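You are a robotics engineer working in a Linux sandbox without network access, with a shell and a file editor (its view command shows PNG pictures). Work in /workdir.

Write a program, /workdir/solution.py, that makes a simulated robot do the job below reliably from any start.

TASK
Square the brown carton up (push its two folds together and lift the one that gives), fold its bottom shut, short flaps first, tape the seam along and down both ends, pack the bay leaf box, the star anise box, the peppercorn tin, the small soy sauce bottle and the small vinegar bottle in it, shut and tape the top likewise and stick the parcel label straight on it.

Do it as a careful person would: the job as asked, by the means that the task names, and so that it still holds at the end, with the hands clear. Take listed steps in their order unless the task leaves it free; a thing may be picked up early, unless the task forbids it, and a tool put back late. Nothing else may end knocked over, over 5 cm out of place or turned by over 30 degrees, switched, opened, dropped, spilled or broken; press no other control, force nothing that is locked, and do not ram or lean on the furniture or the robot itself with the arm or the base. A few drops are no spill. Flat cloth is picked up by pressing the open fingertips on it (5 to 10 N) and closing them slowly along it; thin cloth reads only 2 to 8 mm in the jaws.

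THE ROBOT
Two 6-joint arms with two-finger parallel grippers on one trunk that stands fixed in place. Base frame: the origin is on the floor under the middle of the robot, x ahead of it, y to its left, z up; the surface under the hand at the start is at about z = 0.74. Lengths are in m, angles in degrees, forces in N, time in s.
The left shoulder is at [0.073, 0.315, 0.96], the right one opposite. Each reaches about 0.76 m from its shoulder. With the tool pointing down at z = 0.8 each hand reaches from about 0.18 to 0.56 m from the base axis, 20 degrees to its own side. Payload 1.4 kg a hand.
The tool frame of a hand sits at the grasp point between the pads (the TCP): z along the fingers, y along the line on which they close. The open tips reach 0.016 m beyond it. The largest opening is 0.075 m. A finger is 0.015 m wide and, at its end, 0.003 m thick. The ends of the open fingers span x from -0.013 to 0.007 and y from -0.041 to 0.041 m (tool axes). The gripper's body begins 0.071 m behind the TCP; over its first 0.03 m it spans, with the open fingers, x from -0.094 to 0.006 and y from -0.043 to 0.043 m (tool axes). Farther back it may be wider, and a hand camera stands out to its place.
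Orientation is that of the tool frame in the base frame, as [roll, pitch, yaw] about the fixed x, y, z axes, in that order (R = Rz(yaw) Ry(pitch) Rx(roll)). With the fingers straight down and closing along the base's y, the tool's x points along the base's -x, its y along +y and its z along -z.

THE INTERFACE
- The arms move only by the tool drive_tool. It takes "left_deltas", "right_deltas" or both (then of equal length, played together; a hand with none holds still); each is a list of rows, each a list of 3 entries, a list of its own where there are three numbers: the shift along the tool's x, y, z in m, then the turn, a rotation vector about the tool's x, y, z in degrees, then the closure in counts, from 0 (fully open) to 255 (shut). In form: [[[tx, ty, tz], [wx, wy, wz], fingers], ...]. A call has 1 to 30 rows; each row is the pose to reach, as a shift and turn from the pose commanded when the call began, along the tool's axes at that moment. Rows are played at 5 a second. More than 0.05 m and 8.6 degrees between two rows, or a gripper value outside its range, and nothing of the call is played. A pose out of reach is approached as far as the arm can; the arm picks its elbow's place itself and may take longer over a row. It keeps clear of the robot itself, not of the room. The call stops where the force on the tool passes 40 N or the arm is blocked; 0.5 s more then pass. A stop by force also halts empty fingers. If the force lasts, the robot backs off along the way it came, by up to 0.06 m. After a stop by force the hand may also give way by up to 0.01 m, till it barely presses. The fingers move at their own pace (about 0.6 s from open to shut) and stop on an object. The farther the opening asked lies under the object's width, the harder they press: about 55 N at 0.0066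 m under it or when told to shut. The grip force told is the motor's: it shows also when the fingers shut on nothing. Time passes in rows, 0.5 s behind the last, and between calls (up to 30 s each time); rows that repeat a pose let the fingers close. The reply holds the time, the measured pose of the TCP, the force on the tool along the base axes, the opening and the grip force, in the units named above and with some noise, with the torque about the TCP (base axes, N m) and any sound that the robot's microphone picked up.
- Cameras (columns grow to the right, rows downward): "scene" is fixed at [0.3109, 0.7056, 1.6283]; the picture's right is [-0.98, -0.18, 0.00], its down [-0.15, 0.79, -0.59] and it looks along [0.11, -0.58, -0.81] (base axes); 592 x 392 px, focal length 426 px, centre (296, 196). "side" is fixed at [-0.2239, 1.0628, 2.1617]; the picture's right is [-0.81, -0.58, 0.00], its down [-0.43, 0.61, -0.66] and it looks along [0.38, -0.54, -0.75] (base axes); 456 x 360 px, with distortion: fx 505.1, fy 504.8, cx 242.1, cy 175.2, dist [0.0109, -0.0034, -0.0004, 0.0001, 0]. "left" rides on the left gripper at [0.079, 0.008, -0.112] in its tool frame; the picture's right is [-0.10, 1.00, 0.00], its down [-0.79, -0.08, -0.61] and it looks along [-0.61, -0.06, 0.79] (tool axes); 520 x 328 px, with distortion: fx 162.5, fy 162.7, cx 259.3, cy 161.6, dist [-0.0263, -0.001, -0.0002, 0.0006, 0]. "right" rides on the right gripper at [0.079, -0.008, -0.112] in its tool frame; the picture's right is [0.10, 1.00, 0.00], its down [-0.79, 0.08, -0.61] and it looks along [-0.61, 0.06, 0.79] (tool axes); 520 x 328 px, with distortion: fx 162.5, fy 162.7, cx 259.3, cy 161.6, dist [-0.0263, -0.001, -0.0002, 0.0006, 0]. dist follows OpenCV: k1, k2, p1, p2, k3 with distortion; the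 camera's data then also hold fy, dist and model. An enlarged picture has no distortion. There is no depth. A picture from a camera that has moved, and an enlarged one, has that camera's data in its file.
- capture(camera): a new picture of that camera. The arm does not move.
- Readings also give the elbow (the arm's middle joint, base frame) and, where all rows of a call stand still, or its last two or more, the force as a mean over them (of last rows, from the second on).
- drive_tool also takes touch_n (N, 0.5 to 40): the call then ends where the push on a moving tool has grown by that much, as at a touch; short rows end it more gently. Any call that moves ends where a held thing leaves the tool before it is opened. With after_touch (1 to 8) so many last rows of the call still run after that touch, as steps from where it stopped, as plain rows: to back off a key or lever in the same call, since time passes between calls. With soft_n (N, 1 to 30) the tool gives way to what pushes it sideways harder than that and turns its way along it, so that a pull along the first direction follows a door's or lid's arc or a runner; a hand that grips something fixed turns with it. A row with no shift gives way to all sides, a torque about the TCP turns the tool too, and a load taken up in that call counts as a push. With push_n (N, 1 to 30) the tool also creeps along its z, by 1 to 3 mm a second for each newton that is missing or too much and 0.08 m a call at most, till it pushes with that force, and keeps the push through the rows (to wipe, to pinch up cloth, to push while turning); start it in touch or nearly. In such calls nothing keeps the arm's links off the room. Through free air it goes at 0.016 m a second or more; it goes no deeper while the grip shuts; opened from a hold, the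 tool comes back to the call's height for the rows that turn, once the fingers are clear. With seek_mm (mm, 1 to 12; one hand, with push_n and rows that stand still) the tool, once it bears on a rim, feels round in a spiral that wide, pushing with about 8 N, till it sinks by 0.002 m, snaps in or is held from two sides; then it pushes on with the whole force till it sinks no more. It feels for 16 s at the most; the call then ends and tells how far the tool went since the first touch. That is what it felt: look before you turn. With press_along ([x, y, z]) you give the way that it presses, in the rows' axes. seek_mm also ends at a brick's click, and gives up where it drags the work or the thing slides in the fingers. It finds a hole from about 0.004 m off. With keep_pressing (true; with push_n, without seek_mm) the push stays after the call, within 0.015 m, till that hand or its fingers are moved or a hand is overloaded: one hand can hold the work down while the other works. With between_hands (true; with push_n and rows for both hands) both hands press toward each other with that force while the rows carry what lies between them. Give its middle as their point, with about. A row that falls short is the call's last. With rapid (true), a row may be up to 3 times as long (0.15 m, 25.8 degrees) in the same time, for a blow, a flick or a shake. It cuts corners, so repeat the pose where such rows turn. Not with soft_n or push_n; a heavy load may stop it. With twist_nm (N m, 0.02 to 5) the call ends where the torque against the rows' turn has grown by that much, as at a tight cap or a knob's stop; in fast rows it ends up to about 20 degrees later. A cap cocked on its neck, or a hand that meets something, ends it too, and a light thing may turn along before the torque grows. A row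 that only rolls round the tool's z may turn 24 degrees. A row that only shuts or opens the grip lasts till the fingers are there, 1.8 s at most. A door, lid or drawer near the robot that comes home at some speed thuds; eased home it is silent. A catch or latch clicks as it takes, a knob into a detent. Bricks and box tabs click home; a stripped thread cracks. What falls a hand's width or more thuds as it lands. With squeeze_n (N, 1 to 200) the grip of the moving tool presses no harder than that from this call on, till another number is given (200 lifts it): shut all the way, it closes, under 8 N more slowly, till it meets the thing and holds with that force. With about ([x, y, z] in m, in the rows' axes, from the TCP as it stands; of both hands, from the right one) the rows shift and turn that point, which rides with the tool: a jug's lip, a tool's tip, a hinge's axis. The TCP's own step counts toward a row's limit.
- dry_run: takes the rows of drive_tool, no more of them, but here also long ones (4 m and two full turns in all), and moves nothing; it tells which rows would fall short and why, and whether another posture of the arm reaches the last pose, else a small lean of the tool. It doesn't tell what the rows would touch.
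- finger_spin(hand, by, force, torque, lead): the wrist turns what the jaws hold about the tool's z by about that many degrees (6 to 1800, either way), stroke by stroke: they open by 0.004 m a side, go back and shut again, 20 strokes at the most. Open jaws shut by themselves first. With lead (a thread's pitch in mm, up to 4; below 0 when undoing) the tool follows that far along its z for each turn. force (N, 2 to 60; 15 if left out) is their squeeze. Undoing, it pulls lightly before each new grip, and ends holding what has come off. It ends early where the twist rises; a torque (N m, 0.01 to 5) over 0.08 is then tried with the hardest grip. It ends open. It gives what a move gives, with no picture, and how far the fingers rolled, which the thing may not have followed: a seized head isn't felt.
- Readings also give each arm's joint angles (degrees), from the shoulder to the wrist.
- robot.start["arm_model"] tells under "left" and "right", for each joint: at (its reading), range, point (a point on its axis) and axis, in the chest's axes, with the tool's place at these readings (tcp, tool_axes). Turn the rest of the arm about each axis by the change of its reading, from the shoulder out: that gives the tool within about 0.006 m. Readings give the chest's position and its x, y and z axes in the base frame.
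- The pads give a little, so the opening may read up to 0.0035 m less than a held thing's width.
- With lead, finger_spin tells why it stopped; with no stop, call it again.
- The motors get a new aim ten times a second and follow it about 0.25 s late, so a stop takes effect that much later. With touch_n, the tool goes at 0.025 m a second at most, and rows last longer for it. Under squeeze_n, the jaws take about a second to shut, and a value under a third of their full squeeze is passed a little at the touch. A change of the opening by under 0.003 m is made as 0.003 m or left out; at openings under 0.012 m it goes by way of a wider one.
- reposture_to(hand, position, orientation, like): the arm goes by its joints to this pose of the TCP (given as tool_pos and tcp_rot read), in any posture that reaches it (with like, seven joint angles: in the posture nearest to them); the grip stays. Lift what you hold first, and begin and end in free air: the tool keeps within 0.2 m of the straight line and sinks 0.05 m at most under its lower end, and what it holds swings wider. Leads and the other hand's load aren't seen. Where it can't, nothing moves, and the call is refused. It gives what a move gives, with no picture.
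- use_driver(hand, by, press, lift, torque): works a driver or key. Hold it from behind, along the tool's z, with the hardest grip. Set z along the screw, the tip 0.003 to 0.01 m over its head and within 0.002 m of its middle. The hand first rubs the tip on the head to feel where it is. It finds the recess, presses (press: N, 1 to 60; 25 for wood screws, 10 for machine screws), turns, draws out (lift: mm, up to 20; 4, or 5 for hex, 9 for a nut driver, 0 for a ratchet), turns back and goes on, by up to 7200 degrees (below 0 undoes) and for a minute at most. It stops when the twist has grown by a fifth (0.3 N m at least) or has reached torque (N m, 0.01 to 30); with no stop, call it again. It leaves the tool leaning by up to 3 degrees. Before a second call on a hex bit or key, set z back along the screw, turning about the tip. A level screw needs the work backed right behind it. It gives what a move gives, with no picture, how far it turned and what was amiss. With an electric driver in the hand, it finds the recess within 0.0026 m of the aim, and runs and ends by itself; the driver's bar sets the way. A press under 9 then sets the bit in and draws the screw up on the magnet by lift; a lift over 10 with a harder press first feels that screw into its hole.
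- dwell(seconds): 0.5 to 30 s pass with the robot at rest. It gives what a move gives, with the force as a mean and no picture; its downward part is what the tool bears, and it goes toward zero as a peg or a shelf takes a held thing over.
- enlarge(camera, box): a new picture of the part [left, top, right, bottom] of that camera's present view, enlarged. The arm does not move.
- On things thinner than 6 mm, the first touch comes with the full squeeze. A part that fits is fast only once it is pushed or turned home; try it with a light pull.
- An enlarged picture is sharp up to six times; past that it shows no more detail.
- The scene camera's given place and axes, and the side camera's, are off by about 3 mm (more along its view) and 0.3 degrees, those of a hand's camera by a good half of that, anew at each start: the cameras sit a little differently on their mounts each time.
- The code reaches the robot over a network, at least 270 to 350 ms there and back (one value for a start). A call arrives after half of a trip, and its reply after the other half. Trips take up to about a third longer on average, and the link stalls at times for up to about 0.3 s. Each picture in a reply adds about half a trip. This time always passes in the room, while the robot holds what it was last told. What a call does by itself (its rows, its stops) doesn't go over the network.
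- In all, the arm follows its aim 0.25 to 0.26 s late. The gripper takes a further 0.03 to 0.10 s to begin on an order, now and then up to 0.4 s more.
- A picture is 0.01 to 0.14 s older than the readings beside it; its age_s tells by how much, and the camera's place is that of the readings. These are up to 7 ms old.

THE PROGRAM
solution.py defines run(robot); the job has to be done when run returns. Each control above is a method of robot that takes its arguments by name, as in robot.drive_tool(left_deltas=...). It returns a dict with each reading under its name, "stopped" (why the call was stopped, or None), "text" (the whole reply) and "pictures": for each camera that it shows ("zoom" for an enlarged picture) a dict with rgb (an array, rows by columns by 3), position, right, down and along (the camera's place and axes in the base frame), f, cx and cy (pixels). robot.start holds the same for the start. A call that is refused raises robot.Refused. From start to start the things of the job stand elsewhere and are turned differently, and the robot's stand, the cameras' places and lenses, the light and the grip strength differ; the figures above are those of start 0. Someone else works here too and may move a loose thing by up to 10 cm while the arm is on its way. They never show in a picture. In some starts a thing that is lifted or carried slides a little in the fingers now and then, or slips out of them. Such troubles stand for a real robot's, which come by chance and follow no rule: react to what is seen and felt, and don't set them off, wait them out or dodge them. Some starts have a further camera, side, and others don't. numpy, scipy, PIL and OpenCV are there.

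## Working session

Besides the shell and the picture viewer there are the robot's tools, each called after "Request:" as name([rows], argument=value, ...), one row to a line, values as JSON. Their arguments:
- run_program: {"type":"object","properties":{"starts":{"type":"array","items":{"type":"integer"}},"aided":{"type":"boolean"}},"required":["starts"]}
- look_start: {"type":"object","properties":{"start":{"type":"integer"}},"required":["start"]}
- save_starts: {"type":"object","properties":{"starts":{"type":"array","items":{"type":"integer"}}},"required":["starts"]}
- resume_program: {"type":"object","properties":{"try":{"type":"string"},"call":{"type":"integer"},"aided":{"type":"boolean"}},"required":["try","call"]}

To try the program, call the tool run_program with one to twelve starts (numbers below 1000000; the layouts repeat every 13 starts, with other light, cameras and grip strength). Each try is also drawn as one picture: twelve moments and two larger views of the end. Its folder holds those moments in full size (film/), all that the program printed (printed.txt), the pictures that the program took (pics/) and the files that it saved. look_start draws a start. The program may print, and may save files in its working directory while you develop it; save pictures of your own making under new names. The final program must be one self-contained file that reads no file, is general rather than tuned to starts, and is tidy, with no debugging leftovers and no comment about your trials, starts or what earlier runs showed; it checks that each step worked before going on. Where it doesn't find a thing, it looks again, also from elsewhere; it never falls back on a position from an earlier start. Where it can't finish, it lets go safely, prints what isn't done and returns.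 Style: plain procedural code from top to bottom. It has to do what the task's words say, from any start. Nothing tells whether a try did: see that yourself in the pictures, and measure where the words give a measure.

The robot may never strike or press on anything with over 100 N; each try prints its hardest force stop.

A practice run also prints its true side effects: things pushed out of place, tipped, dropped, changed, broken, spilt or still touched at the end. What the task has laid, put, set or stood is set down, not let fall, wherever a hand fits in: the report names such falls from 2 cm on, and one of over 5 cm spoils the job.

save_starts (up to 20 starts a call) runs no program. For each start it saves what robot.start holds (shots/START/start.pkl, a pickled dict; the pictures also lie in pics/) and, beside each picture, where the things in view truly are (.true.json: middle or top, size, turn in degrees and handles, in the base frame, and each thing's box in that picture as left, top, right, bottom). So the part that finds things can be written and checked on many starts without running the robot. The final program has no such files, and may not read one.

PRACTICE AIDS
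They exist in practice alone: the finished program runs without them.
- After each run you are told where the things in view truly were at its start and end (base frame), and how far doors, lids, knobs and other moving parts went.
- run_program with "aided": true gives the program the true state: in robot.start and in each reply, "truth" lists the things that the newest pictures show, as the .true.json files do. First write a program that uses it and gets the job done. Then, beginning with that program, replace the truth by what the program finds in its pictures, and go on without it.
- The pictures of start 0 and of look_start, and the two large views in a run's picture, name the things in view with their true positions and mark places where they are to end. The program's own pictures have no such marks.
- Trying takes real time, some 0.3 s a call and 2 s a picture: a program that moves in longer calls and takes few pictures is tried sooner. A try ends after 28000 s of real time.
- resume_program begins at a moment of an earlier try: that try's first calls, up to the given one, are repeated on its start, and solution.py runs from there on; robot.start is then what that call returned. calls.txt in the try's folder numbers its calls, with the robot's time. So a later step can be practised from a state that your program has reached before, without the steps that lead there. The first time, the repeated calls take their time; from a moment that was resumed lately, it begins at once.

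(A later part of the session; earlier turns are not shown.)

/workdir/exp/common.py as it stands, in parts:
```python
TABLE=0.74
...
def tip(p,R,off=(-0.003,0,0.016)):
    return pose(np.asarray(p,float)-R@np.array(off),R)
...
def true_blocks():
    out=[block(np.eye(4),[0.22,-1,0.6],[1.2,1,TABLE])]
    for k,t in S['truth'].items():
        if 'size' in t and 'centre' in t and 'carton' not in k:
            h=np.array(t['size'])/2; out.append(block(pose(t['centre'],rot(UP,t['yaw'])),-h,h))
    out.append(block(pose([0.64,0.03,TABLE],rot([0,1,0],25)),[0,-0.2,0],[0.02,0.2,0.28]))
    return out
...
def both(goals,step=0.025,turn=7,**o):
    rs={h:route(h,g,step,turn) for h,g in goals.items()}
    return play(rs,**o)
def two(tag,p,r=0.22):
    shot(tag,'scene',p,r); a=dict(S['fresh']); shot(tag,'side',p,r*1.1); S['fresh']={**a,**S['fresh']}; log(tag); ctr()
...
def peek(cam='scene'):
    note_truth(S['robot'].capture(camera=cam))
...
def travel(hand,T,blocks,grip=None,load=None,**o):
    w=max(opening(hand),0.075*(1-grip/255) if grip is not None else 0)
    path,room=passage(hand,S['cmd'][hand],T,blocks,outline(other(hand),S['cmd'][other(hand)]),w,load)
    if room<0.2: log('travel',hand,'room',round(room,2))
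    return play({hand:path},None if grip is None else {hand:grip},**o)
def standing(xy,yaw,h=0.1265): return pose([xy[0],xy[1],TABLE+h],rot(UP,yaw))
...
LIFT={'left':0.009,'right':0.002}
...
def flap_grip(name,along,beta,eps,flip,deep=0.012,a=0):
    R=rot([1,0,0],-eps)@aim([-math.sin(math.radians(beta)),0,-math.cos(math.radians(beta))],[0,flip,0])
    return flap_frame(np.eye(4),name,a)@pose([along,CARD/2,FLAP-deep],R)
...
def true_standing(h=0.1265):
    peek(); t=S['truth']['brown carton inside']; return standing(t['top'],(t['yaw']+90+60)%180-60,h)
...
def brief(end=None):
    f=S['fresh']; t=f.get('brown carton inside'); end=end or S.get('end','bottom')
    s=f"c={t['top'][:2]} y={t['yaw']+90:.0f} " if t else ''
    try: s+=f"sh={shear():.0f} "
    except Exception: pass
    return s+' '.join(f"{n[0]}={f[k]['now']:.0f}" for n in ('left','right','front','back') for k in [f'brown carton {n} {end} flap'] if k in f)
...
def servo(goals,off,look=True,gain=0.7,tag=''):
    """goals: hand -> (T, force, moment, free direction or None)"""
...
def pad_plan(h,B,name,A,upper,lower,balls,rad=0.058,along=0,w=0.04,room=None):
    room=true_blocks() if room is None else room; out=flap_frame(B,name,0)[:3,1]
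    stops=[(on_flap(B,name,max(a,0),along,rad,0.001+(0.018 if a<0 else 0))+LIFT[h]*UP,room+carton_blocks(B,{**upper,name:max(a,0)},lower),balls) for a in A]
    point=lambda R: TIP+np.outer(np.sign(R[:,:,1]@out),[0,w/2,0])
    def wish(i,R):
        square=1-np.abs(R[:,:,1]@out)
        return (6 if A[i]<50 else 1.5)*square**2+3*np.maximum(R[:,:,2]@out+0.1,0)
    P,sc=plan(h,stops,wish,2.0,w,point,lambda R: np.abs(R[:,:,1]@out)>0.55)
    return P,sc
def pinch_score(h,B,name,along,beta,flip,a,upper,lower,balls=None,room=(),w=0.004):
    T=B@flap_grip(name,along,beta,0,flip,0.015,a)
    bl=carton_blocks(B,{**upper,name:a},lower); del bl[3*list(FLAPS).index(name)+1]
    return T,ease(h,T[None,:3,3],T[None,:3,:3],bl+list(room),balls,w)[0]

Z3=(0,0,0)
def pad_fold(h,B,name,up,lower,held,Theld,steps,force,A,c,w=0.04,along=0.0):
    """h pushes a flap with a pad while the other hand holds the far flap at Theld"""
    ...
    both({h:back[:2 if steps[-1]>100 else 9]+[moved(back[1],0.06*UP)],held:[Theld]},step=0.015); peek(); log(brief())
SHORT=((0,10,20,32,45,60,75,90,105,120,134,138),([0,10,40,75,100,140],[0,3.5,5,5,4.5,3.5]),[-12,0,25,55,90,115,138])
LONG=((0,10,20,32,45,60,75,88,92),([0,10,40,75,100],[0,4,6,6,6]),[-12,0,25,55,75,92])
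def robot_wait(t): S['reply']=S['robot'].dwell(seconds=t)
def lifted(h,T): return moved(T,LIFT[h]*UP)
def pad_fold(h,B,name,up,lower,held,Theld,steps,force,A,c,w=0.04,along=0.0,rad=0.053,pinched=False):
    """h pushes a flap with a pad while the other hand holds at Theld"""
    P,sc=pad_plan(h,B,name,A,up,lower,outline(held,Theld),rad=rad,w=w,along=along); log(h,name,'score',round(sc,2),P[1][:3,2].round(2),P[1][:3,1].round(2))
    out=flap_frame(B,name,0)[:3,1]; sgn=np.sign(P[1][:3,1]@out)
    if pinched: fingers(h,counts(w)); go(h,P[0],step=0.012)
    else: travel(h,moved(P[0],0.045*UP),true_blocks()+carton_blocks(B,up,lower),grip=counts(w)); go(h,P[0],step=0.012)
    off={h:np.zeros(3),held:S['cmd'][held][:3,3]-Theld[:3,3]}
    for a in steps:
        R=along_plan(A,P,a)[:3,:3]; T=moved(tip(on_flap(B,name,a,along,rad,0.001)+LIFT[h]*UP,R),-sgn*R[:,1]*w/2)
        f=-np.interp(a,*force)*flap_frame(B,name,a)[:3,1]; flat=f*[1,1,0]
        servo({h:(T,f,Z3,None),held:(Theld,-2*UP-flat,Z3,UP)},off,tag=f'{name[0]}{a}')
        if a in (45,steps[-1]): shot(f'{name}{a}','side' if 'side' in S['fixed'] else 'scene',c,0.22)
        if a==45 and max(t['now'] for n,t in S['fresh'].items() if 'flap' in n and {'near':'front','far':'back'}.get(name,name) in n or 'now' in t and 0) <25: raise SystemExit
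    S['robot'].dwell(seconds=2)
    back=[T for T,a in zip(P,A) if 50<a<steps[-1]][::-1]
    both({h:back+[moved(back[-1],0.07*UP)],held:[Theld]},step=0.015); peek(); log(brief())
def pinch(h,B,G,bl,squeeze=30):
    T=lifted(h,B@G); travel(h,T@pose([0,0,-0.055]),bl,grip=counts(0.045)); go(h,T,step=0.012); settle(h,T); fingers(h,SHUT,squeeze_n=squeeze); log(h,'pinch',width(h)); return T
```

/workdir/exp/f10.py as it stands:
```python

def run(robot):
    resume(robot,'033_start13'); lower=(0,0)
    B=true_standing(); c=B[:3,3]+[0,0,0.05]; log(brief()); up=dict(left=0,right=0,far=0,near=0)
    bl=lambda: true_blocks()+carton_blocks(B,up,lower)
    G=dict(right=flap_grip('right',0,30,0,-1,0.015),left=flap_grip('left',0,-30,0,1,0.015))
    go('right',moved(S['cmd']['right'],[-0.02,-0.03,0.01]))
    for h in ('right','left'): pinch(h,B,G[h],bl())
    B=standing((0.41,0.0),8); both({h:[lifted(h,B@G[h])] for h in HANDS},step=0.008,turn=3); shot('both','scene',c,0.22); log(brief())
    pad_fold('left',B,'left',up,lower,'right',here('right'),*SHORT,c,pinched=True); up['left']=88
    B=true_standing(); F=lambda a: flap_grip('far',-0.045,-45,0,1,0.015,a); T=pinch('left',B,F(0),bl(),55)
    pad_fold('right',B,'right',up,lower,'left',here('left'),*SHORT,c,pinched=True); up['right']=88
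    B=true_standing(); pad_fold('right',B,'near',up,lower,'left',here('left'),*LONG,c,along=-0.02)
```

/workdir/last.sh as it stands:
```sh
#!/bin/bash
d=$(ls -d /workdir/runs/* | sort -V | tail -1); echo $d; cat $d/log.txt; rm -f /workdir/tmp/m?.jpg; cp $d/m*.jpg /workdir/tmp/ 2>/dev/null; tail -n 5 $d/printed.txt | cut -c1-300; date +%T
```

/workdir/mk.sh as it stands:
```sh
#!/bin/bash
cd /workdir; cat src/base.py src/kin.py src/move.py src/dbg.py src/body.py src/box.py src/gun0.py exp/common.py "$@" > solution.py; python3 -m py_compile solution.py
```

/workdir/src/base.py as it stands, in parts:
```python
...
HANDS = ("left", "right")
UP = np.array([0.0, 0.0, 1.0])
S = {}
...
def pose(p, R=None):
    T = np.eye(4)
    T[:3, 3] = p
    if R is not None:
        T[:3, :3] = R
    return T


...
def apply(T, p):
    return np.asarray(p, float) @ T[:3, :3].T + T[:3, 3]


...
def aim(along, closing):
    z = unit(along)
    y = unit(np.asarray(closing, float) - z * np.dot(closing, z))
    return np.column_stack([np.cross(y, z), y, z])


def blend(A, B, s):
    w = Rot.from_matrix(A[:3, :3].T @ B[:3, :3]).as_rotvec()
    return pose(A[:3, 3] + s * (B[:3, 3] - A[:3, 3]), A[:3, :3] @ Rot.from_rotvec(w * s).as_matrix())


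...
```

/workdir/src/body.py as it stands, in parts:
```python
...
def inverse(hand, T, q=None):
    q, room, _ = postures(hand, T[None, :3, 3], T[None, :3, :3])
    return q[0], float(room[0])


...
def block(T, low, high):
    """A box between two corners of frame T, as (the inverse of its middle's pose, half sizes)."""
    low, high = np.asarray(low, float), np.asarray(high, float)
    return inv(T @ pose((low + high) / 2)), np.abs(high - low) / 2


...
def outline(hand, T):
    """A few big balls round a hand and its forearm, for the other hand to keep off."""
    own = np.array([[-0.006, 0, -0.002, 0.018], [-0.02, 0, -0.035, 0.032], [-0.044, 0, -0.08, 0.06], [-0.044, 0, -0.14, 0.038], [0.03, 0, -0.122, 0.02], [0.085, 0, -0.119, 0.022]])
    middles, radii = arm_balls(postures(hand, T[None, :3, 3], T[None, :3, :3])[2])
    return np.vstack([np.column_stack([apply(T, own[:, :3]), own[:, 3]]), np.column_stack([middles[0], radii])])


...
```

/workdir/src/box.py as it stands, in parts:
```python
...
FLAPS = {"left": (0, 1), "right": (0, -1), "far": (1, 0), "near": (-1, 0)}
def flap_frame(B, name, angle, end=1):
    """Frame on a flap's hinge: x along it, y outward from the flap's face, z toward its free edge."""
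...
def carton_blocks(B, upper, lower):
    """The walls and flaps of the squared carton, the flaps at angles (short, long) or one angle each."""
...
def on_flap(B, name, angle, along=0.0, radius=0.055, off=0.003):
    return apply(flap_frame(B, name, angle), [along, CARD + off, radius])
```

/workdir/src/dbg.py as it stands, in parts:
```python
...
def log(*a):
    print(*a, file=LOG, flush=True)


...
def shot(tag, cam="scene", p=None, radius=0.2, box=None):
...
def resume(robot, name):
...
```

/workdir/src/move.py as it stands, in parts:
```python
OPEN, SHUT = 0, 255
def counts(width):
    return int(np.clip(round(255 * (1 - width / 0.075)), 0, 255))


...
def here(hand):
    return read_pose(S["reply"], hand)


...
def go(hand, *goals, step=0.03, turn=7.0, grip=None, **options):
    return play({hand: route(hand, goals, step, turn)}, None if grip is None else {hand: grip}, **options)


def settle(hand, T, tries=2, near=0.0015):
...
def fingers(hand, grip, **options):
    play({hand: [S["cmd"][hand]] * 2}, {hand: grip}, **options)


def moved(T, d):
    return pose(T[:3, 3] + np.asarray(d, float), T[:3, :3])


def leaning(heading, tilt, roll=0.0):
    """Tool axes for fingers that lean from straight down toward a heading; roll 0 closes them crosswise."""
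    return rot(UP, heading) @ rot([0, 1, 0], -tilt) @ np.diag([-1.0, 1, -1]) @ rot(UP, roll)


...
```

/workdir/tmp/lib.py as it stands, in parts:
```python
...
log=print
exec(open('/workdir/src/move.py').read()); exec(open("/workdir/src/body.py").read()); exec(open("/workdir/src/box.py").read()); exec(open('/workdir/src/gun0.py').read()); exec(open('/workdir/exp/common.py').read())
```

Request:
resume_program(try="033_start13", call=45, aided=true)

```text
start 13: the program ran to its end; ended at 240 s after 27 calls; force stops 0; side effects: padala carton left bottom is still touched; padala carton right bottom is still touched; picture: runs/046_start13/film.png
truly, at the start (base frame, m): brown carton middle [0.419, 0.047, 0.742], turned -91.0 degrees; bay leaf box middle [0.67, 0.404, 0.76], turned 139.0 degrees; brown carton inside top [0.375, 0.048, 0.818], turned -91.0 degrees; star anise box middle [0.585, 0.306, 0.764], turned 139.0 degrees; peppercorn tin middle [0.497, 0.33, 0.772], turned 139.0 degrees; small soy sauce bottle middle [0.633, 0.49, 0.784], turned 139.0 degrees; small vinegar bottle middle [0.564, 0.411, 0.784], turned 139.0 degrees; parcel label middle [0.461, -0.459, 0.815], turned -94.0 degrees; brown carton back bottom flap middle [0.327, -0.1, 0.751], turned to 0.0 degrees (shut 90.0, open 0.0); brown carton front bottom flap middle [0.331, 0.049, 0.742], turned to 0.0 degrees (shut 90.0, open 0.0); brown carton left bottom flap middle [0.335, 0.084, 0.748], turned to 0.0 degrees (shut 90.0, open 0.0); brown carton back wall middle [0.416, -0.103, 0.751], turned to 178.0 degrees (shut 90.0, open 0.0); brown carton left wall middle [0.42, 0.082, 0.748], turned to 2.0 degrees (shut 90.0, open 0.0); brown carton back top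 flap middle [0.504, -0.105, 0.751], turned to 0.0 degrees (shut 90.0, open 0.0); brown carton front top flap middle [0.508, 0.045, 0.742], turned to 0.0 degrees (shut 90.0, open 0.0); brown carton left top flap middle [0.505, 0.08, 0.748], turned to 0.0 degrees (shut 90.0, open 0.0)
truly, at the end (base frame, m): brown carton middle [0.331, -0.016, 0.867], turned -77.0 degrees; bay leaf box middle [0.67, 0.404, 0.76], turned 139.0 degrees; brown carton inside top [0.406, 0.001, 0.911], turned -77.0 degrees; star anise box middle [0.585, 0.306, 0.764], turned 139.0 degrees; peppercorn tin middle [0.497, 0.33, 0.772], turned 139.0 degrees; small soy sauce bottle middle [0.633, 0.49, 0.784], turned 139.0 degrees; small vinegar bottle middle [0.564, 0.411, 0.784], turned 139.0 degrees; parcel label middle [0.461, -0.459, 0.815], turned -94.0 degrees; brown carton right bottom flap middle [0.432, -0.111, 0.952], turned to 0.1 degrees (shut 90.0, open 0.0); brown carton left bottom flap middle [0.384, 0.095, 0.95], turned to 17.8 degrees (shut 90.0, open 0.0); brown carton right wall middle [0.432, -0.112, 0.867], turned to 86.9 degrees (shut 90.0, open 0.0); brown carton left wall middle [0.382, 0.107, 0.867], turned to 86.9 degrees (shut 90.0, open 0.0); brown carton front bottom flap middle [0.332, -0.015, 0.956], turned to 1.2 degrees (shut 90.0, open 0.0); brown carton back bottom flap middle [0.482, 0.011, 0.955], turned to 0.2 degrees (shut 90.0, open 0.0); brown carton back wall middle [0.482, 0.011, 0.866], turned to 93.1 degrees (shut 90.0, open 0.0); brown carton right top flap middle [0.431, -0.112, 0.782], turned to 0.0 degrees (shut 90.0, open 0.0)
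truly, parts that move: brown carton back bottom flap turns from 90 (shut) to 0 (open) degrees: 0 at the start, 0 to 0.2 on the way, 0.2 at the end; brown carton front bottom flap turns from 90 (shut) to 0 (open) degrees: 0 at the start, 0 to 1.2 on the way, 1.2 at the end; brown carton left bottom flap turns from 90 (shut) to 0 (open) degrees: 0 at the start, 0 to 17.8 on the way, 17.8 at the end; brown carton back wall turns from 90 (shut) to 0 (open) degrees: 178 at the start, 90.7 to 178 on the way, 93.1 at the end; brown carton left wall turns from 90 (shut) to 0 (open) degrees: 2 at the start, 2 to 89 on the way, 86.9 at the end; brown carton back top flap turns from 90 (shut) to 0 (open) degrees: 0 at the start, 0 to 0 on the way, 0 at the end; brown carton front top flap turns from 90 (shut) to 0 (open) degrees: 0 at the start, 0 to 1.4 on the way, 1.4 at the end; brown carton left top flap turns from 90 (shut) to 0 (open) degrees: 0 at the start, 0 to 0 on the way, 0 at the end
```

```bash
cd /workdir && ./last.sh
```

```text
/workdir/runs/046_start13
resumed at 198.3 state of 198.0
c=[0.421, 0.021] y=2 sh=87 l=-0 r=0 f=1 b=0
right pinch 0.0028
left pinch 0.0028
c=[0.407, 0.007] y=11 sh=88 l=2 r=-1 f=1 b=0
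left left score 0.43 [ 0.34 -0.22 -0.91] [ 0.08  0.98 -0.2 ]
l0 l o=[0 0 0] e=[-1 1 1] r o=[-3 -9 2] e=[-2 -5 -1] c=[0.403, 0.001] y=12 sh=88 l=1 r=-0 f=1 b=0
l10 l o=[ 0 -1 -1] e=[ 1 -6 2] r o=[-1 -5 2] e=[-4 -0 -1] c=[0.403, 0.002] y=12 sh=88 l=6 r=-0 f=1 b=0
l20 l o=[-1 4 -2] e=[0 0 2] r o=[ 2 -5 2] e=[-4 -0 -1] c=[0.403, 0.002] y=12 sh=88 l=8 r=-0 f=1 b=0
l32 l o=[-1 4 -3] e=[-0 6 0] r o=[ 4 -5 2] e=[-4 -0 -1] c=[0.403, 0.002] y=12 sh=88 l=13 r=-0 f=1 b=0
l45 l o=[-0 -0 -4] e=[-0 10 -2] r o=[ 7 -5 2] e=[ 1 -2 -2] c=[0.406, 0.001] y=13 sh=87 l=18 r=0 f=1 b=0
15:33:27
```

```bash
cd /workdir
python3 - <<'E'
s=open('/workdir/exp/common.py').read()
s=s.replace("SHORT=((0,10,20,32,45,60,75,90,105,120,134,138),([0,10,40,75,100,140],[0,3.5,5,5,4.5,3.5])","SHORT=((0,12,24,36,48,62,76,90,105,120,134,144,146),([0,12,40,75,100,140],[0,1.5,6.5,6.5,5,4])")
s=s.replace("LONG=((0,10,20,32,45,60,75,88,92),([0,10,40,75,100],[0,4,6,6,6])","LONG=((0,12,24,36,48,62,76,90,96),([0,12,40,75,100],[0,2,7.5,7.5,7.5])")
s=s.replace("if a==45 and max(","if a==76 and max(").replace("if a in (45,steps[-1]): shot(f'{name}{a}','side'","if a in (48,steps[-1]): shot(f'{name}{a}','side'")
open('/workdir/exp/common.py','w').write(s)
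E
./mk.sh exp/f10.py
```

```text
(no output)
```

Request:
resume_program(try="033_start13", call=45, aided=true)

```text
start 13: the program ran to its end; ended at 331 s after 103 calls; force stops 0; side effects: padala carton back bottom is still touched; padala carton front bottom is still touched; picture: runs/047_start13/film.png
truly, at the start (base frame, m): brown carton middle [0.419, 0.047, 0.742], turned -91.0 degrees; bay leaf box middle [0.67, 0.404, 0.76], turned 139.0 degrees; brown carton inside top [0.375, 0.048, 0.818], turned -91.0 degrees; star anise box middle [0.585, 0.306, 0.764], turned 139.0 degrees; peppercorn tin middle [0.497, 0.33, 0.772], turned 139.0 degrees; small soy sauce bottle middle [0.633, 0.49, 0.784], turned 139.0 degrees; small vinegar bottle middle [0.564, 0.411, 0.784], turned 139.0 degrees; parcel label middle [0.461, -0.459, 0.815], turned -94.0 degrees; brown carton back bottom flap middle [0.327, -0.1, 0.751], turned to 0.0 degrees (shut 90.0, open 0.0); brown carton front bottom flap middle [0.331, 0.049, 0.742], turned to 0.0 degrees (shut 90.0, open 0.0); brown carton left bottom flap middle [0.335, 0.084, 0.748], turned to 0.0 degrees (shut 90.0, open 0.0); brown carton back wall middle [0.416, -0.103, 0.751], turned to 178.0 degrees (shut 90.0, open 0.0); brown carton left wall middle [0.42, 0.082, 0.748], turned to 2.0 degrees (shut 90.0, open 0.0); brown carton back top flap middle [0.504, -0.105, 0.751], turned to 0.0 degrees (shut 90.0, open 0.0); brown carton front top flap middle [0.508, 0.045, 0.742], turned to 0.0 degrees (shut 90.0, open 0.0); brown carton left top flap middle [0.505, 0.08, 0.748], turned to 0.0 degrees (shut 90.0, open 0.0)
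truly, at the end (base frame, m): brown carton middle [0.359, -0.009, 0.866], turned -76.0 degrees; bay leaf box middle [0.67, 0.404, 0.76], turned 139.0 degrees; brown carton inside top [0.434, 0.009, 0.911], turned -76.0 degrees; star anise box middle [0.585, 0.306, 0.764], turned 139.0 degrees; peppercorn tin middle [0.497, 0.33, 0.772], turned 139.0 degrees; small soy sauce bottle middle [0.633, 0.49, 0.784], turned 139.0 degrees; small vinegar bottle middle [0.564, 0.411, 0.784], turned 139.0 degrees; parcel label middle [0.461, -0.459, 0.815], turned -94.0 degrees; brown carton front bottom flap middle [0.362, -0.008, 0.955], turned to 5.1 degrees (shut 90.0, open 0.0); brown carton back bottom flap middle [0.506, 0.024, 0.955], turned to 4.7 degrees (shut 90.0, open 0.0); brown carton right bottom flap middle [0.452, -0.064, 0.915], turned to 87.7 degrees (shut 90.0, open 0.0); brown carton left bottom flap middle [0.416, 0.081, 0.926], turned to 70.5 degrees (shut 90.0, open 0.0); brown carton back wall middle [0.509, 0.025, 0.866], turned to 90.9 degrees (shut 90.0, open 0.0); brown carton right wall middle [0.46, -0.101, 0.866], turned to 89.1 degrees (shut 90.0, open 0.0); brown carton left wall middle [0.408, 0.117, 0.866], turned to 89.1 degrees (shut 90.0, open 0.0); brown carton front top flap middle [0.357, -0.01, 0.778], turned to -2.6 degrees (shut 90.0, open 0.0)
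truly, parts that move: brown carton back bottom flap turns from 90 (shut) to 0 (open) degrees: 0 at the start, -11.3 to 4.7 on the way, 4.7 at the end; brown carton front bottom flap turns from 90 (shut) to 0 (open) degrees: 0 at the start, -1.2 to 10.4 on the way, 5.1 at the end; brown carton left bottom flap turns from 90 (shut) to 0 (open) degrees: 0 at the start, 0 to 124.3 on the way, 70.5 at the end; brown carton back wall turns from 90 (shut) to 0 (open) degrees: 178 at the start, 88.3 to 178 on the way, 90.9 at the end; brown carton left wall turns from 90 (shut) to 0 (open) degrees: 2 at the start, 2 to 91.7 on the way, 89.1 at the end; brown carton back top flap turns from 90 (shut) to 0 (open) degrees: 0 at the start, 0 to 3.2 on the way, 3.2 at the end; brown carton front top flap turns from 90 (shut) to 0 (open) degrees: 0 at the start, -2.6 to 1.4 on the way, -2.6 at the end; brown carton left top flap turns from 90 (shut) to 0 (open) degrees: 0 at the start, 0 to 1.2 on the way, 1.2 at the end
```

```bash
cd /workdir && ./last.sh
```

```text
/workdir/runs/047_start13
resumed at 198.3 state of 198.0
c=[0.421, 0.021] y=2 sh=87 l=-0 r=0 f=1 b=0
right pinch 0.0028
left pinch 0.0028
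c=[0.407, 0.007] y=10 sh=89 l=3 r=-1 f=1 b=0
left left score 0.43 [ 0.34 -0.22 -0.91] [ 0.08  0.98 -0.2 ]
l0 l o=[0 0 0] e=[-1 1 1] r o=[-2 -9 1] e=[-2 -5 -1] c=[0.403, 0.001] y=11 sh=88 l=1 r=-0 f=1 b=0
l12 l o=[ 1 -1 -1] e=[ 1 -1 1] r o=[-0 -6 1] e=[-5 -2 -2] c=[0.401, 0.002] y=11 sh=88 l=3 r=-1 f=1 b=0
l24 l o=[ 0 -0 -1] e=[1 0 1] r o=[ 3 -4 1] e=[-4 -0 -1] c=[0.402, 0.002] y=11 sh=88 l=12 r=-1 f=1 b=0
l36 l o=[-0 -0 -2] e=[0 1 1] r o=[ 6 -4 1] e=[-1 1 -1] c=[0.403, 0.003] y=12 sh=88 l=22 r=-0 f=1 b=0
l48 l o=[-0 -1 -3] e=[-1 2 -2] r o=[ 6 -5 1] e=[-1 1 -1] c=[0.403, 0.003] y=12 sh=88 l=34 r=-0 f=1 b=0
l62 l o=[ 1 -3 -2] e=[-0 0 -1] r o=[ 7 -6 1] e=[ 1 -0 -2] c=[0.404, 0.003] y=12 sh=88 l=53 r=-0 f=1 b=0
l76 l o=[ 1 -3 -1] e=[0 0 1] r o=[ 6 -5 1] e=[ 3 -2 -1] c=[0.404, 0.004] y=13 sh=87 l=66 r=-1 f=0 b=0
l90 l o=[ 1 -3 -1] e=[1 1 4] r o=[ 4 -4 1] e=[ 3 -3 -2] c=[0.404, 0.003] y=13 sh=87 l=80 r=-1 f=-0 b=0
l105 l o=[ 0 -3 -4] e=[1 1 0] r o=[ 2 -2 1] e=[ 3 -3 -2] c=[0.404, 0.003] y=13 sh=87 l=104 r=-1 f=-0 b=-0
l120 l o=[-1 -3 -4] e=[ 4 -2 10] r o=[0 0 1] e=[ 3 -4 -1] c=[0.404, 0.003] y=12 sh=88 l=109 r=-1 f=-0 b=-2
l134 l o=[ -3 -2 -11] e=[ 22 -14 23] r o=[-2 3 1] e=[ 1 -2 -2] c=[0.407, 0.002] y=11 sh=89 l=107 r=-0 f=-0 b=-11
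l144 l o=[-19 8 -27] e=[ 9 -12 17] r o=[-2 5 1] e=[-0 -2 -1] c=[0.406, 0.004] y=10 sh=88 l=124 r=-0 f=-0 b=-5
l146 l o=[-25 16 -30] e=[ 7 -13 22] r o=[-2 6 1] e=[-0 -2 -1] c=[0.406, 0.004] y=10 sh=89 l=120 r=-0 f=-0 b=-2
c=[0.407, 0.007] y=10 sh=89 l=71 r=-1 f=-0 b=-2
left pinch 0.0024
right right score 0.49 [ 0.35  0.21 -0.91] [-0.31  0.95  0.11]
r0 r o=[0 0 0] e=[ 0 -0 1] l o=[ 1 -2 -5] e=[-0 -0 -1] c=[0.407, 0.006] y=10 sh=89 l=71 r=-0 f=-0 b=-2
r12 r o=[-0 0 -1] e=[-1 0 2] l o=[ 1 -2 -5] e=[-0 -1 -1] c=[0.407, 0.011] y=10 sh=87 l=71 r=4 f=-0 b=-2
r24 r o=[ 1 0 -2] e=[ 0 -1 2] l o=[ 1 -1 -5] e=[-0 -1 -1] c=[0.407, 0.011] y=10 sh=87 l=71 r=12 f=-1 b=-2
r36 r o=[ 0 1 -3] e=[-0 1 3] l o=[ 2 -0 -5] e=[-0 -1 -1] c=[0.407, 0.011] y=10 sh=87 l=71 r=25 f=-1 b=-2
r48 r o=[ 1 0 -5] e=[-0 4 2] l o=[ 2 1 -5] e=[-0 -1 -1] c=[0.407, 0.011] y=10 sh=87 l=71 r=42 f=-1 b=-2
r62 r o=[ 1 -3 -6] e=[-0 6 -2] l o=[ 2 1 -5] e=[-0 -1 -1] c=[0.407, 0.011] y=10 sh=87 l=71 r=64 f=-1 b=-2
r76 r o=[ 1 -7 -5] e=[1 1 2] l o=[ 2 2 -5] e=[ 0 -0 -1] c=[0.407, 0.011] y=10 sh=87 l=71 r=73 f=-1 b=-2
r90 r o=[ 0 -8 -7] e=[ 1 -0 -1] l o=[ 2 2 -5] e=[ 1 2 -1] c=[0.407, 0.01] y=10 sh=88 l=71 r=93 f=-1 b=-1
r105 r o=[-0 -8 -6] e=[-1 -5 -7] l o=[ 1 0 -5] e=[ 1 3 -1] c=[0.407, 0.01] y=10 sh=88 l=71 r=120 f=-1 b=-1
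r120 r o=[ 1 -4 -1] e=[-3 -5 -1] l o=[ 0 -2 -5] e=[ 1 3 -1] c=[0.407, 0.009] y=10 sh=88 l=71 r=130 f=-1 b=-1
r134 r o=[ 3 -1 -0] e=[-3 -4 4] l o=[-1 -3 -5] e=[ 1 3 -1] c=[0.408, 0.008] y=10 sh=88 l=71 r=141 f=-1 b=-1
r144 r o=[ 4 2 -3] e=[-1 -3 1] l o=[-1 -5 -5] e=[ 1 3 -2] c=[0.409, 0.0] y=10 sh=92 l=71 r=148 f=-1 b=-1
r146 r o=[ 5 4 -4] e=[-1 -1 2] l o=[-2 -7 -5] e=[ 1 2 -1] c=[0.409, 0.0] y=10 sh=92 l=71 r=148 f=-1 b=-1
c=[0.41, -0.001] y=10 sh=92 l=71 r=88 f=-1 b=-1
right near score 0.96 [ 0.08  0.58 -0.81] [-0.97 -0.14 -0.2 ]
n0 r o=[0 0 0] e=[-1 -0 -1] l o=[-0 -1 -0] e=[-1 -1 -1] c=[0.409, 0.0] y=10 sh=91 l=71 r=88 f=-1 b=-1
n12 r o=[1 0 1] e=[-5 -0 -0] l o=[ 0 -1 -0] e=[-1 -1 -1] c=[0.409, 0.002] y=11 sh=90 l=71 r=88 f=4 b=-1
n24 r o=[4 0 1] e=[-6 -2 0] l o=[ 1 0 -0] e=[-0 0 -1] c=[0.413, 0.004] y=12 sh=90 l=71 r=88 f=8 b=-0
n36 r o=[9 2 1] e=[-10 -4 -1] l o=[ 1 -0 -0] e=[ 2 1 -1] c=[0.418, 0.004] y=11 sh=91 l=71 r=88 f=10 b=1
n48 r o=[16 4 1] e=[-17 -4 -9] l o=[-0 -1 -0] e=[ 5 2 -1] c=[0.421, 0.004] y=12 sh=91 l=71 r=88 f=10 b=1
n62 r o=[27 7 7] e=[-16 -5 -10] l o=[-4 -3 -0] e=[13 3 -1] c=[0.432, 0.007] y=13 sh=90 l=71 r=88 f=7 b=3
n76 r o=[30 10 15] e=[-21 -5 -9] l o=[-13 -5 -0] e=[14 4 -0] c=[0.434, 0.009] y=14 sh=89 l=70 r=88 f=5 b=5
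15:38:45
```

```bash
cd /workdir
grep -n "" runs/047_start13/calls.txt | sed -n 108,135p | cut -d: -f2 | tr '\n' ';'
```

```text
108 286.2 s drive_tool;109 286.5 s capture;110 286.9 s enlarge;111 288.5 s drive_tool;112 288.8 s capture;113 290.4 s drive_tool;114 290.7 s capture;115 292.1 s drive_tool;116 292.4 s capture;117 293.9 s drive_tool;118 294.2 s capture;119 295.6 s drive_tool;120 295.9 s capture;121 297.3 s drive_tool;122 297.6 s capture;123 299.0 s drive_tool;124 299.3 s capture;125 300.5 s drive_tool;126 300.8 s capture;127 301.3 s enlarge;128 304.2 s dwell;129 308.6 s drive_tool;130 308.9 s capture;131 309.4 s capture;132 316.1 s drive_tool;133 317.7 s drive_tool;134 319.2 s drive_tool;135 319.5 s capture;
```

```bash
cd /workdir && cat > exp/g2.py <<'E'

def run(robot):
    resume(robot,'047_start13'); peek(); log(brief()); T=S['cmd']['right']
    def lift(tag):
        peek(); a=brief(); go('right',moved(T,[0,0,0.085]),step=0.015); peek(); b=brief(); robot_wait(5); peek(); log(tag,a[-22:],'->',b[-22:],brief()[-22:]); go('right',T,step=0.015)
    lift('now')
    for k in range(3): lift('cycle')
    robot_wait(30); lift('30')
    for k in range(4): robot_wait(30)
    lift('120')
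E
./mk.sh exp/g2.py
```

```text
(no output)
```

Request:
resume_program(try="047_start13", call=118, aided=true)

```text
start 13: the program ran to its end; ended at 517 s after 42 calls; force stops 0; side effects: padala carton back bottom is still touched; padala carton right bottom is still touched; picture: runs/048_start13/film.png
truly, at the start (base frame, m): brown carton middle [0.419, 0.047, 0.742], turned -91.0 degrees; bay leaf box middle [0.67, 0.404, 0.76], turned 139.0 degrees; brown carton inside top [0.375, 0.048, 0.818], turned -91.0 degrees; star anise box middle [0.585, 0.306, 0.764], turned 139.0 degrees; peppercorn tin middle [0.497, 0.33, 0.772], turned 139.0 degrees; small soy sauce bottle middle [0.633, 0.49, 0.784], turned 139.0 degrees; small vinegar bottle middle [0.564, 0.411, 0.784], turned 139.0 degrees; parcel label middle [0.461, -0.459, 0.815], turned -94.0 degrees; brown carton back bottom flap middle [0.327, -0.1, 0.751], turned to 0.0 degrees (shut 90.0, open 0.0); brown carton front bottom flap middle [0.331, 0.049, 0.742], turned to 0.0 degrees (shut 90.0, open 0.0); brown carton left bottom flap middle [0.335, 0.084, 0.748], turned to 0.0 degrees (shut 90.0, open 0.0); brown carton back wall middle [0.416, -0.103, 0.751], turned to 178.0 degrees (shut 90.0, open 0.0); brown carton left wall middle [0.42, 0.082, 0.748], turned to 2.0 degrees (shut 90.0, open 0.0); brown carton back top flap middle [0.504, -0.105, 0.751], turned to 0.0 degrees (shut 90.0, open 0.0); brown carton front top flap middle [0.508, 0.045, 0.742], turned to 0.0 degrees (shut 90.0, open 0.0); brown carton left top flap middle [0.505, 0.08, 0.748], turned to 0.0 degrees (shut 90.0, open 0.0)
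truly, at the end (base frame, m): brown carton middle [0.333, -0.013, 0.866], turned -80.0 degrees; bay leaf box middle [0.67, 0.404, 0.76], turned 139.0 degrees; brown carton inside top [0.409, 0.0, 0.911], turned -80.0 degrees; star anise box middle [0.585, 0.306, 0.764], turned 139.0 degrees; peppercorn tin middle [0.497, 0.33, 0.772], turned 139.0 degrees; small soy sauce bottle middle [0.633, 0.49, 0.784], turned 139.0 degrees; small vinegar bottle middle [0.564, 0.411, 0.784], turned 139.0 degrees; parcel label middle [0.461, -0.459, 0.815], turned -94.0 degrees; brown carton right bottom flap middle [0.422, -0.08, 0.888], turned to 131.8 degrees (shut 90.0, open 0.0); brown carton back bottom flap middle [0.485, 0.017, 0.955], turned to -1.4 degrees (shut 90.0, open 0.0); brown carton right wall middle [0.428, -0.108, 0.866], turned to 91.3 degrees (shut 90.0, open 0.0); brown carton left bottom flap middle [0.396, 0.077, 0.926], turned to 70.5 degrees (shut 90.0, open 0.0); brown carton front bottom flap middle [0.332, -0.013, 0.955], turned to -1.2 degrees (shut 90.0, open 0.0); brown carton back wall middle [0.484, 0.017, 0.866], turned to 88.7 degrees (shut 90.0, open 0.0); brown carton right top flap middle [0.428, -0.108, 0.782], turned to 0.0 degrees (shut 90.0, open 0.0); brown carton left wall middle [0.389, 0.112, 0.866], turned to 91.3 degrees (shut 90.0, open 0.0)
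truly, parts that move: brown carton back bottom flap turns from 90 (shut) to 0 (open) degrees: 0 at the start, -11.3 to 0.2 on the way, -1.4 at the end; brown carton front bottom flap turns from 90 (shut) to 0 (open) degrees: 0 at the start, -1.2 to 1.2 on the way, -1.2 at the end; brown carton left bottom flap turns from 90 (shut) to 0 (open) degrees: 0 at the start, 0 to 124.3 on the way, 70.5 at the end; brown carton back wall turns from 90 (shut) to 0 (open) degrees: 178 at the start, 88.5 to 178 on the way, 88.7 at the end; brown carton left wall turns from 90 (shut) to 0 (open) degrees: 2 at the start, 2 to 91.5 on the way, 91.3 at the end; brown carton back top flap turns from 90 (shut) to 0 (open) degrees: 0 at the start, 0 to 0.7 on the way, 0.5 at the end; brown carton front top flap turns from 90 (shut) to 0 (open) degrees: 0 at the start, 0 to 1.4 on the way, 1.4 at the end; brown carton left top flap turns from 90 (shut) to 0 (open) degrees: 0 at the start, 0 to 1.2 on the way, 1.2 at the end
```

```bash
cd /workdir && ./last.sh
```

```text
/workdir/runs/048_start13
resumed at 294.2 state of 293.9
c=[0.407, 0.01] y=10 sh=88 l=71 r=120 f=-1 b=-1
now 8 l=71 r=120 f=-1 b=-1 -> 92 l=71 r=66 f=-1 b=-1 92 l=71 r=66 f=-1 b=-1
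cycle 2 l=71 r=127 f=-1 b=-1 -> 91 l=71 r=70 f=-1 b=-1 91 l=71 r=70 f=-1 b=-1
cycle 1 l=71 r=122 f=-1 b=-1 -> 91 l=70 r=71 f=-1 b=-1 91 l=70 r=71 f=-1 b=-1
cycle 1 l=70 r=122 f=-1 b=-1 -> 91 l=70 r=71 f=-1 b=-1 91 l=70 r=71 f=-1 b=-1
30 1 l=70 r=125 f=-1 b=-1 -> 91 l=70 r=75 f=-1 b=-1 91 l=70 r=75 f=-1 b=-1
120 1 l=70 r=124 f=-1 b=-1 -> 91 l=70 r=75 f=-1 b=-1 91 l=70 r=75 f=-1 b=-1
15:49:50
```

```bash
cd /workdir
python3 - <<'E'
s=open('/workdir/exp/common.py').read()
s=s.replace("""    stops=[(on_flap(B,name,max(a,0),along,rad,0.001+(0.018 if a<0 else 0))+LIFT[h]*UP,room+carton_blocks(B,{**upper,name:max(a,0)},lower),balls) for a in A]
    point=""","""    k=3*list(FLAPS).index(name)
    def around(a):
        bl=carton_blocks(B,upper,lower); F=flap_frame(B,name,max(a,0))
        return room+bl[:k]+bl[k+2:]+[block(F,[-0.1,-0.02,0.004],[0.1,-0.01,0.07])]
    stops=[(on_flap(B,name,max(a,0),along,rad,0.001+(0.018 if a<0 else 0))+LIFT[h]*UP,around(a),balls) for a in A]
    point=""")
open('/workdir/exp/common.py','w').write(s)
E
cat > tmp/q.py <<'E'
exec(open('/workdir/tmp/lay.py').read().split("if __name__")[0])
import itertools,time
room=[block(np.eye(4),[0.22,-1,0.6],[1.2,1,TABLE])]
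A=[0,25,55,90,115,138]; lower=(0,0)
for yaw in (0,10):
    B=standing((0.41,0),yaw); up=dict(left=0,right=0,far=0,near=0)
    T,s1=pinch_score('right',B,'right',0.0,30,-1,0,up,lower,w=0.04)
    L,s2=pinch_score('left',B,'far',-0.045,-45,1,0,up,lower,w=0.04)
    for al in (-0.02,-0.01,0,0.01,0.02):
        P,s3=pad_plan('left',B,'left',A,up,lower,outline('right',T),room=room,along=al,rad=0.053)
        Q,s4=pad_plan('right',B,'right',A,{**up,'left':88},lower,outline('left',L),room=room,along=-al,rad=0.053)
        print(yaw,al,np.round([s3,s4],2),P[-1][:3,2].round(2),P[-1][:3,1].round(2),Q[-1][:3,2].round(2),Q[-1][:3,1].round(2))
E
python3 tmp/q.py
```

```text
0 -0.02 [0.84 0.71] [ 0.17 -0.12 -0.98] [ 0.08  0.99 -0.1 ] [ 0.16  0.57 -0.81] [-0.12  0.82  0.55]
0 -0.01 [0.76 0.74] [ 0.17 -0.56 -0.81] [ 0.11  0.83 -0.55] [ 0.17  0.56 -0.81] [-0.36  0.8   0.48]
0 0 [0.68 0.5 ] [ 0.49 -0.56 -0.67] [-0.03  0.76 -0.65] [ 0.19  0.36 -0.91] [-0.56  0.81  0.2 ]
0 0.01 [0.65 0.44] [ 0.5  -0.55 -0.67] [ 0.19  0.82 -0.54] [ 0.5   0.55 -0.67] [-0.19  0.82  0.54]
0 0.02 [0.54 0.48] [ 0.5  -0.55 -0.67] [ 0.18  0.82 -0.54] [ 0.5   0.55 -0.67] [-0.39  0.83  0.39]
10 -0.02 [0.85 0.69] [ 0.17 -0.12 -0.98] [-0.15  0.98 -0.15] [-0.03  0.59 -0.81] [-0.3   0.77  0.57]
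10 -0.01 [0.59 0.63] [ 0.33 -0.23 -0.91] [-0.37  0.86 -0.35] [ 0.18  0.56 -0.81] [-0.34  0.81  0.48]
10 0 [0.67 0.65] [ 0.35 -0.47 -0.81] [ 0.15  0.88 -0.45] [ 0.19  0.56 -0.81] [-0.56  0.73  0.38]
10 0.01 [0.63 0.58] [ 0.49 -0.56 -0.67] [ 0.2   0.82 -0.54] [ 0.19  0.56 -0.81] [-0.75  0.62  0.25]
10 0.02 [0.64 0.4 ] [ 0.5  -0.55 -0.67] [ 0.4   0.83 -0.39] [ 0.33  0.66 -0.67] [-0.59  0.7   0.4 ]
```

```bash
cd /workdir && cat > tmp/q.py <<'E'
exec(open('/workdir/tmp/lay.py').read().split("if __name__")[0])
import itertools,time
room=[block(np.eye(4),[0.22,-1,0.6],[1.2,1,TABLE])]
for xy,yaw in (((0.41,0),10),((0.41,0),25),((0.44,-0.05),20),((0.46,-0.1),25)):
  B=standing(xy,yaw)
  for al in (0.02,0.06):
    row=[]
    for t in (15,30,45,60):
      for fl in (1,-1):
        R=B[:3,:3]@aim([0,-math.sin(math.radians(t)),-math.cos(math.radians(t))],[fl,0,0])
        row.append(min(inverse('left',tip(apply(B,[0,al,0.054+dz]),R))[1] for dz in (0,0.06)))
    print(xy,yaw,al,np.round(row))
E
python3 tmp/q.py
```

```text
(0.41, 0) 10 0.02 [  6. -13.  28. -12.  47. -13.  42. -19.]
(0.41, 0) 10 0.06 [ 11.  -9.  28.  -6.  45.  -6.  38. -11.]
(0.41, 0) 25 0.02 [ 10. -32.  35. -31.  58. -33.  46. -39.]
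(0.41, 0) 25 0.06 [ 16. -28.  36. -27.  55. -28.  39. -34.]
(0.44, -0.05) 20 0.02 [-16. -29.  27. -29.  54. -31.  56. -38.]
(0.44, -0.05) 20 0.06 [  3. -26.  31. -25.  54. -27.  52. -34.]
(0.46, -0.1) 25 0.02 [-16. -38.  -5. -38.  42. -41.  65. -46.]
(0.46, -0.1) 25 0.06 [-16. -36.  25. -36.  55. -38.  61. -44.]
```

```bash
cd /workdir && cat >> exp/common.py <<'E'
def holdR(B,t=38): return B[:3,:3]@aim([0,-math.sin(math.radians(t)),-math.cos(math.radians(t))],[1,0,0])
def roof(B,al=0.04,t=38,up=None,lower=(0,0),force=18,look=True):
    R=holdR(B,t); at=lambda z: lifted('left',tip(apply(B,[0,al,0.054+z]),R))
    travel('left',at(0.095),true_blocks()+carton_blocks(B,up,lower),grip=OPEN); go('left',at(0.06),step=0.015); settle('left',at(0.06))
    off={'left':np.zeros(3)}
    for z,f in ((0.04,2),(0.03,7),(0.02,11),(0.01,14),(0.0,force),(0.0,force)):
        servo({'left':(at(z),-f*UP,Z3,UP if z==0 else None)},off,look,tag=f'roof{z}')
E
cat > exp/f10.py <<'E'

def run(robot):
    resume(robot,'033_start13'); lower=(0,0)
    B=true_standing(); c=B[:3,3]+[0,0,0.05]; log(brief()); up=dict(left=0,right=0,far=0,near=0)
    bl=lambda: true_blocks()+carton_blocks(B,up,lower)
    G=dict(right=flap_grip('right',0,30,0,-1,0.015),left=flap_grip('left',0,-30,0,1,0.015))
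    go('right',moved(S['cmd']['right'],[-0.02,-0.03,0.01]))
    for h in ('right','left'): pinch(h,B,G[h],bl())
    B=standing((0.41,0.0),8); both({h:[lifted(h,B@G[h])] for h in HANDS},step=0.008,turn=3); log(brief())
    pad_fold('left',B,'left',up,lower,'right',here('right'),*SHORT,c,pinched=True,along=-0.015); up['left']=88
    B=true_standing(); F=lambda a: flap_grip('far',-0.045,-45,0,1,0.015,a); T=pinch('left',B,F(0),bl(),55)
    pad_fold('right',B,'right',up,lower,'left',here('left'),*SHORT,c,pinched=True,along=0.015); up['right']=88
    B=true_standing(); pad_fold('right',B,'near',up,lower,'left',here('left'),*LONG,c,along=-0.02); up['near']=50
    travel('right',pose([0.33,-0.3,0.98],leaning(0,10)),bl(),grip=OPEN)
    B=true_standing(); B1=standing((0.43,-0.03),22); off={'left':np.zeros(3)}
    for s,a in ((0.25,15),(0.5,30),(0.75,45),(1,58),(1,70),(1,55),(1,42)):
        Bs=blend(B,B1,s); servo({'left':(lifted('left',Bs@F(a)),-4*UP,flap_frame(Bs,'far',a)[:3,0]*(0.3 if a!=42 and a!=55 else 0.1),UP)},off,tag=f'far{a}')
        if a==70: shot('far70','side',c,0.22); robot_wait(10)
    fingers('left',counts(0.025)); go('left',S['cmd']['left']@pose([0,0,-0.055]),step=0.015); shot('far','side',c,0.22); log(brief()); up['far']=40
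    B=true_standing(); roof(B,up=up); two('roof',c)
E
sed -i 's/    log(.\x27.join(s.replace(\x27. \x27,\x27 \x27).replace(\x27.\]\x27,\x27\]\x27).split()))$/&/' exp/common.py; ./mk.sh exp/f10.py
```

```text
(no output)
```

Request:
resume_program(try="033_start13", call=45, aided=true)

```text
start 13: the program ran to its end; ended at 328 s after 101 calls; force stops 0; side effects: padala carton back bottom is still touched; padala carton front bottom is still touched; padala carton right bottom is still touched; picture: runs/049_start13/film.png
truly, at the start (base frame, m): brown carton middle [0.419, 0.047, 0.742], turned -91.0 degrees; bay leaf box middle [0.67, 0.404, 0.76], turned 139.0 degrees; brown carton inside top [0.375, 0.048, 0.818], turned -91.0 degrees; star anise box middle [0.585, 0.306, 0.764], turned 139.0 degrees; peppercorn tin middle [0.497, 0.33, 0.772], turned 139.0 degrees; small soy sauce bottle middle [0.633, 0.49, 0.784], turned 139.0 degrees; small vinegar bottle middle [0.564, 0.411, 0.784], turned 139.0 degrees; parcel label middle [0.461, -0.459, 0.815], turned -94.0 degrees; brown carton back bottom flap middle [0.327, -0.1, 0.751], turned to 0.0 degrees (shut 90.0, open 0.0); brown carton front bottom flap middle [0.331, 0.049, 0.742], turned to 0.0 degrees (shut 90.0, open 0.0); brown carton left bottom flap middle [0.335, 0.084, 0.748], turned to 0.0 degrees (shut 90.0, open 0.0); brown carton back wall middle [0.416, -0.103, 0.751], turned to 178.0 degrees (shut 90.0, open 0.0); brown carton left wall middle [0.42, 0.082, 0.748], turned to 2.0 degrees (shut 90.0, open 0.0); brown carton back top flap middle [0.504, -0.105, 0.751], turned to 0.0 degrees (shut 90.0, open 0.0); brown carton front top flap middle [0.508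, 0.045, 0.742], turned to 0.0 degrees (shut 90.0, open 0.0); brown carton left top flap middle [0.505, 0.08, 0.748], turned to 0.0 degrees (shut 90.0, open 0.0)
truly, at the end (base frame, m): brown carton middle [0.359, -0.008, 0.866], turned -76.0 degrees; bay leaf box middle [0.67, 0.404, 0.76], turned 139.0 degrees; brown carton inside top [0.433, 0.01, 0.911], turned -76.0 degrees; star anise box middle [0.585, 0.306, 0.764], turned 139.0 degrees; peppercorn tin middle [0.497, 0.33, 0.772], turned 139.0 degrees; small soy sauce bottle middle [0.633, 0.49, 0.784], turned 139.0 degrees; small vinegar bottle middle [0.564, 0.411, 0.784], turned 139.0 degrees; parcel label middle [0.461, -0.459, 0.815], turned -94.0 degrees; brown carton front bottom flap middle [0.362, -0.007, 0.955], turned to 5.1 degrees (shut 90.0, open 0.0); brown carton back bottom flap middle [0.506, 0.024, 0.955], turned to 5.0 degrees (shut 90.0, open 0.0); brown carton right bottom flap middle [0.452, -0.064, 0.922], turned to 76.5 degrees (shut 90.0, open 0.0); brown carton left bottom flap middle [0.415, 0.08, 0.919], turned to 81.8 degrees (shut 90.0, open 0.0); brown carton back wall middle [0.509, 0.025, 0.866], turned to 91.6 degrees (shut 90.0, open 0.0); brown carton right wall middle [0.46, -0.1, 0.866], turned to 88.4 degrees (shut 90.0, open 0.0); brown carton left wall middle [0.407, 0.117, 0.866], turned to 88.4 degrees (shut 90.0, open 0.0); brown carton front top flap middle [0.357, -0.008, 0.778], turned to -3.0 degrees (shut 90.0, open 0.0)
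truly, parts that move: brown carton back bottom flap turns from 90 (shut) to 0 (open) degrees: 0 at the start, -5.1 to 5 on the way, 5 at the end; brown carton front bottom flap turns from 90 (shut) to 0 (open) degrees: 0 at the start, 0 to 13.5 on the way, 5.1 at the end; brown carton left bottom flap turns from 90 (shut) to 0 (open) degrees: 0 at the start, 0 to 137.6 on the way, 81.8 at the end; brown carton back wall turns from 90 (shut) to 0 (open) degrees: 178 at the start, 90.7 to 178 on the way, 91.6 at the end; brown carton left wall turns from 90 (shut) to 0 (open) degrees: 2 at the start, 2 to 89.1 on the way, 88.4 at the end; brown carton back top flap turns from 90 (shut) to 0 (open) degrees: 0 at the start, 0 to 3.2 on the way, 3.2 at the end; brown carton front top flap turns from 90 (shut) to 0 (open) degrees: 0 at the start, -3.7 to 1.4 on the way, -3 at the end; brown carton left top flap turns from 90 (shut) to 0 (open) degrees: 0 at the start, 0 to 1.2 on the way, 1.2 at the end
```

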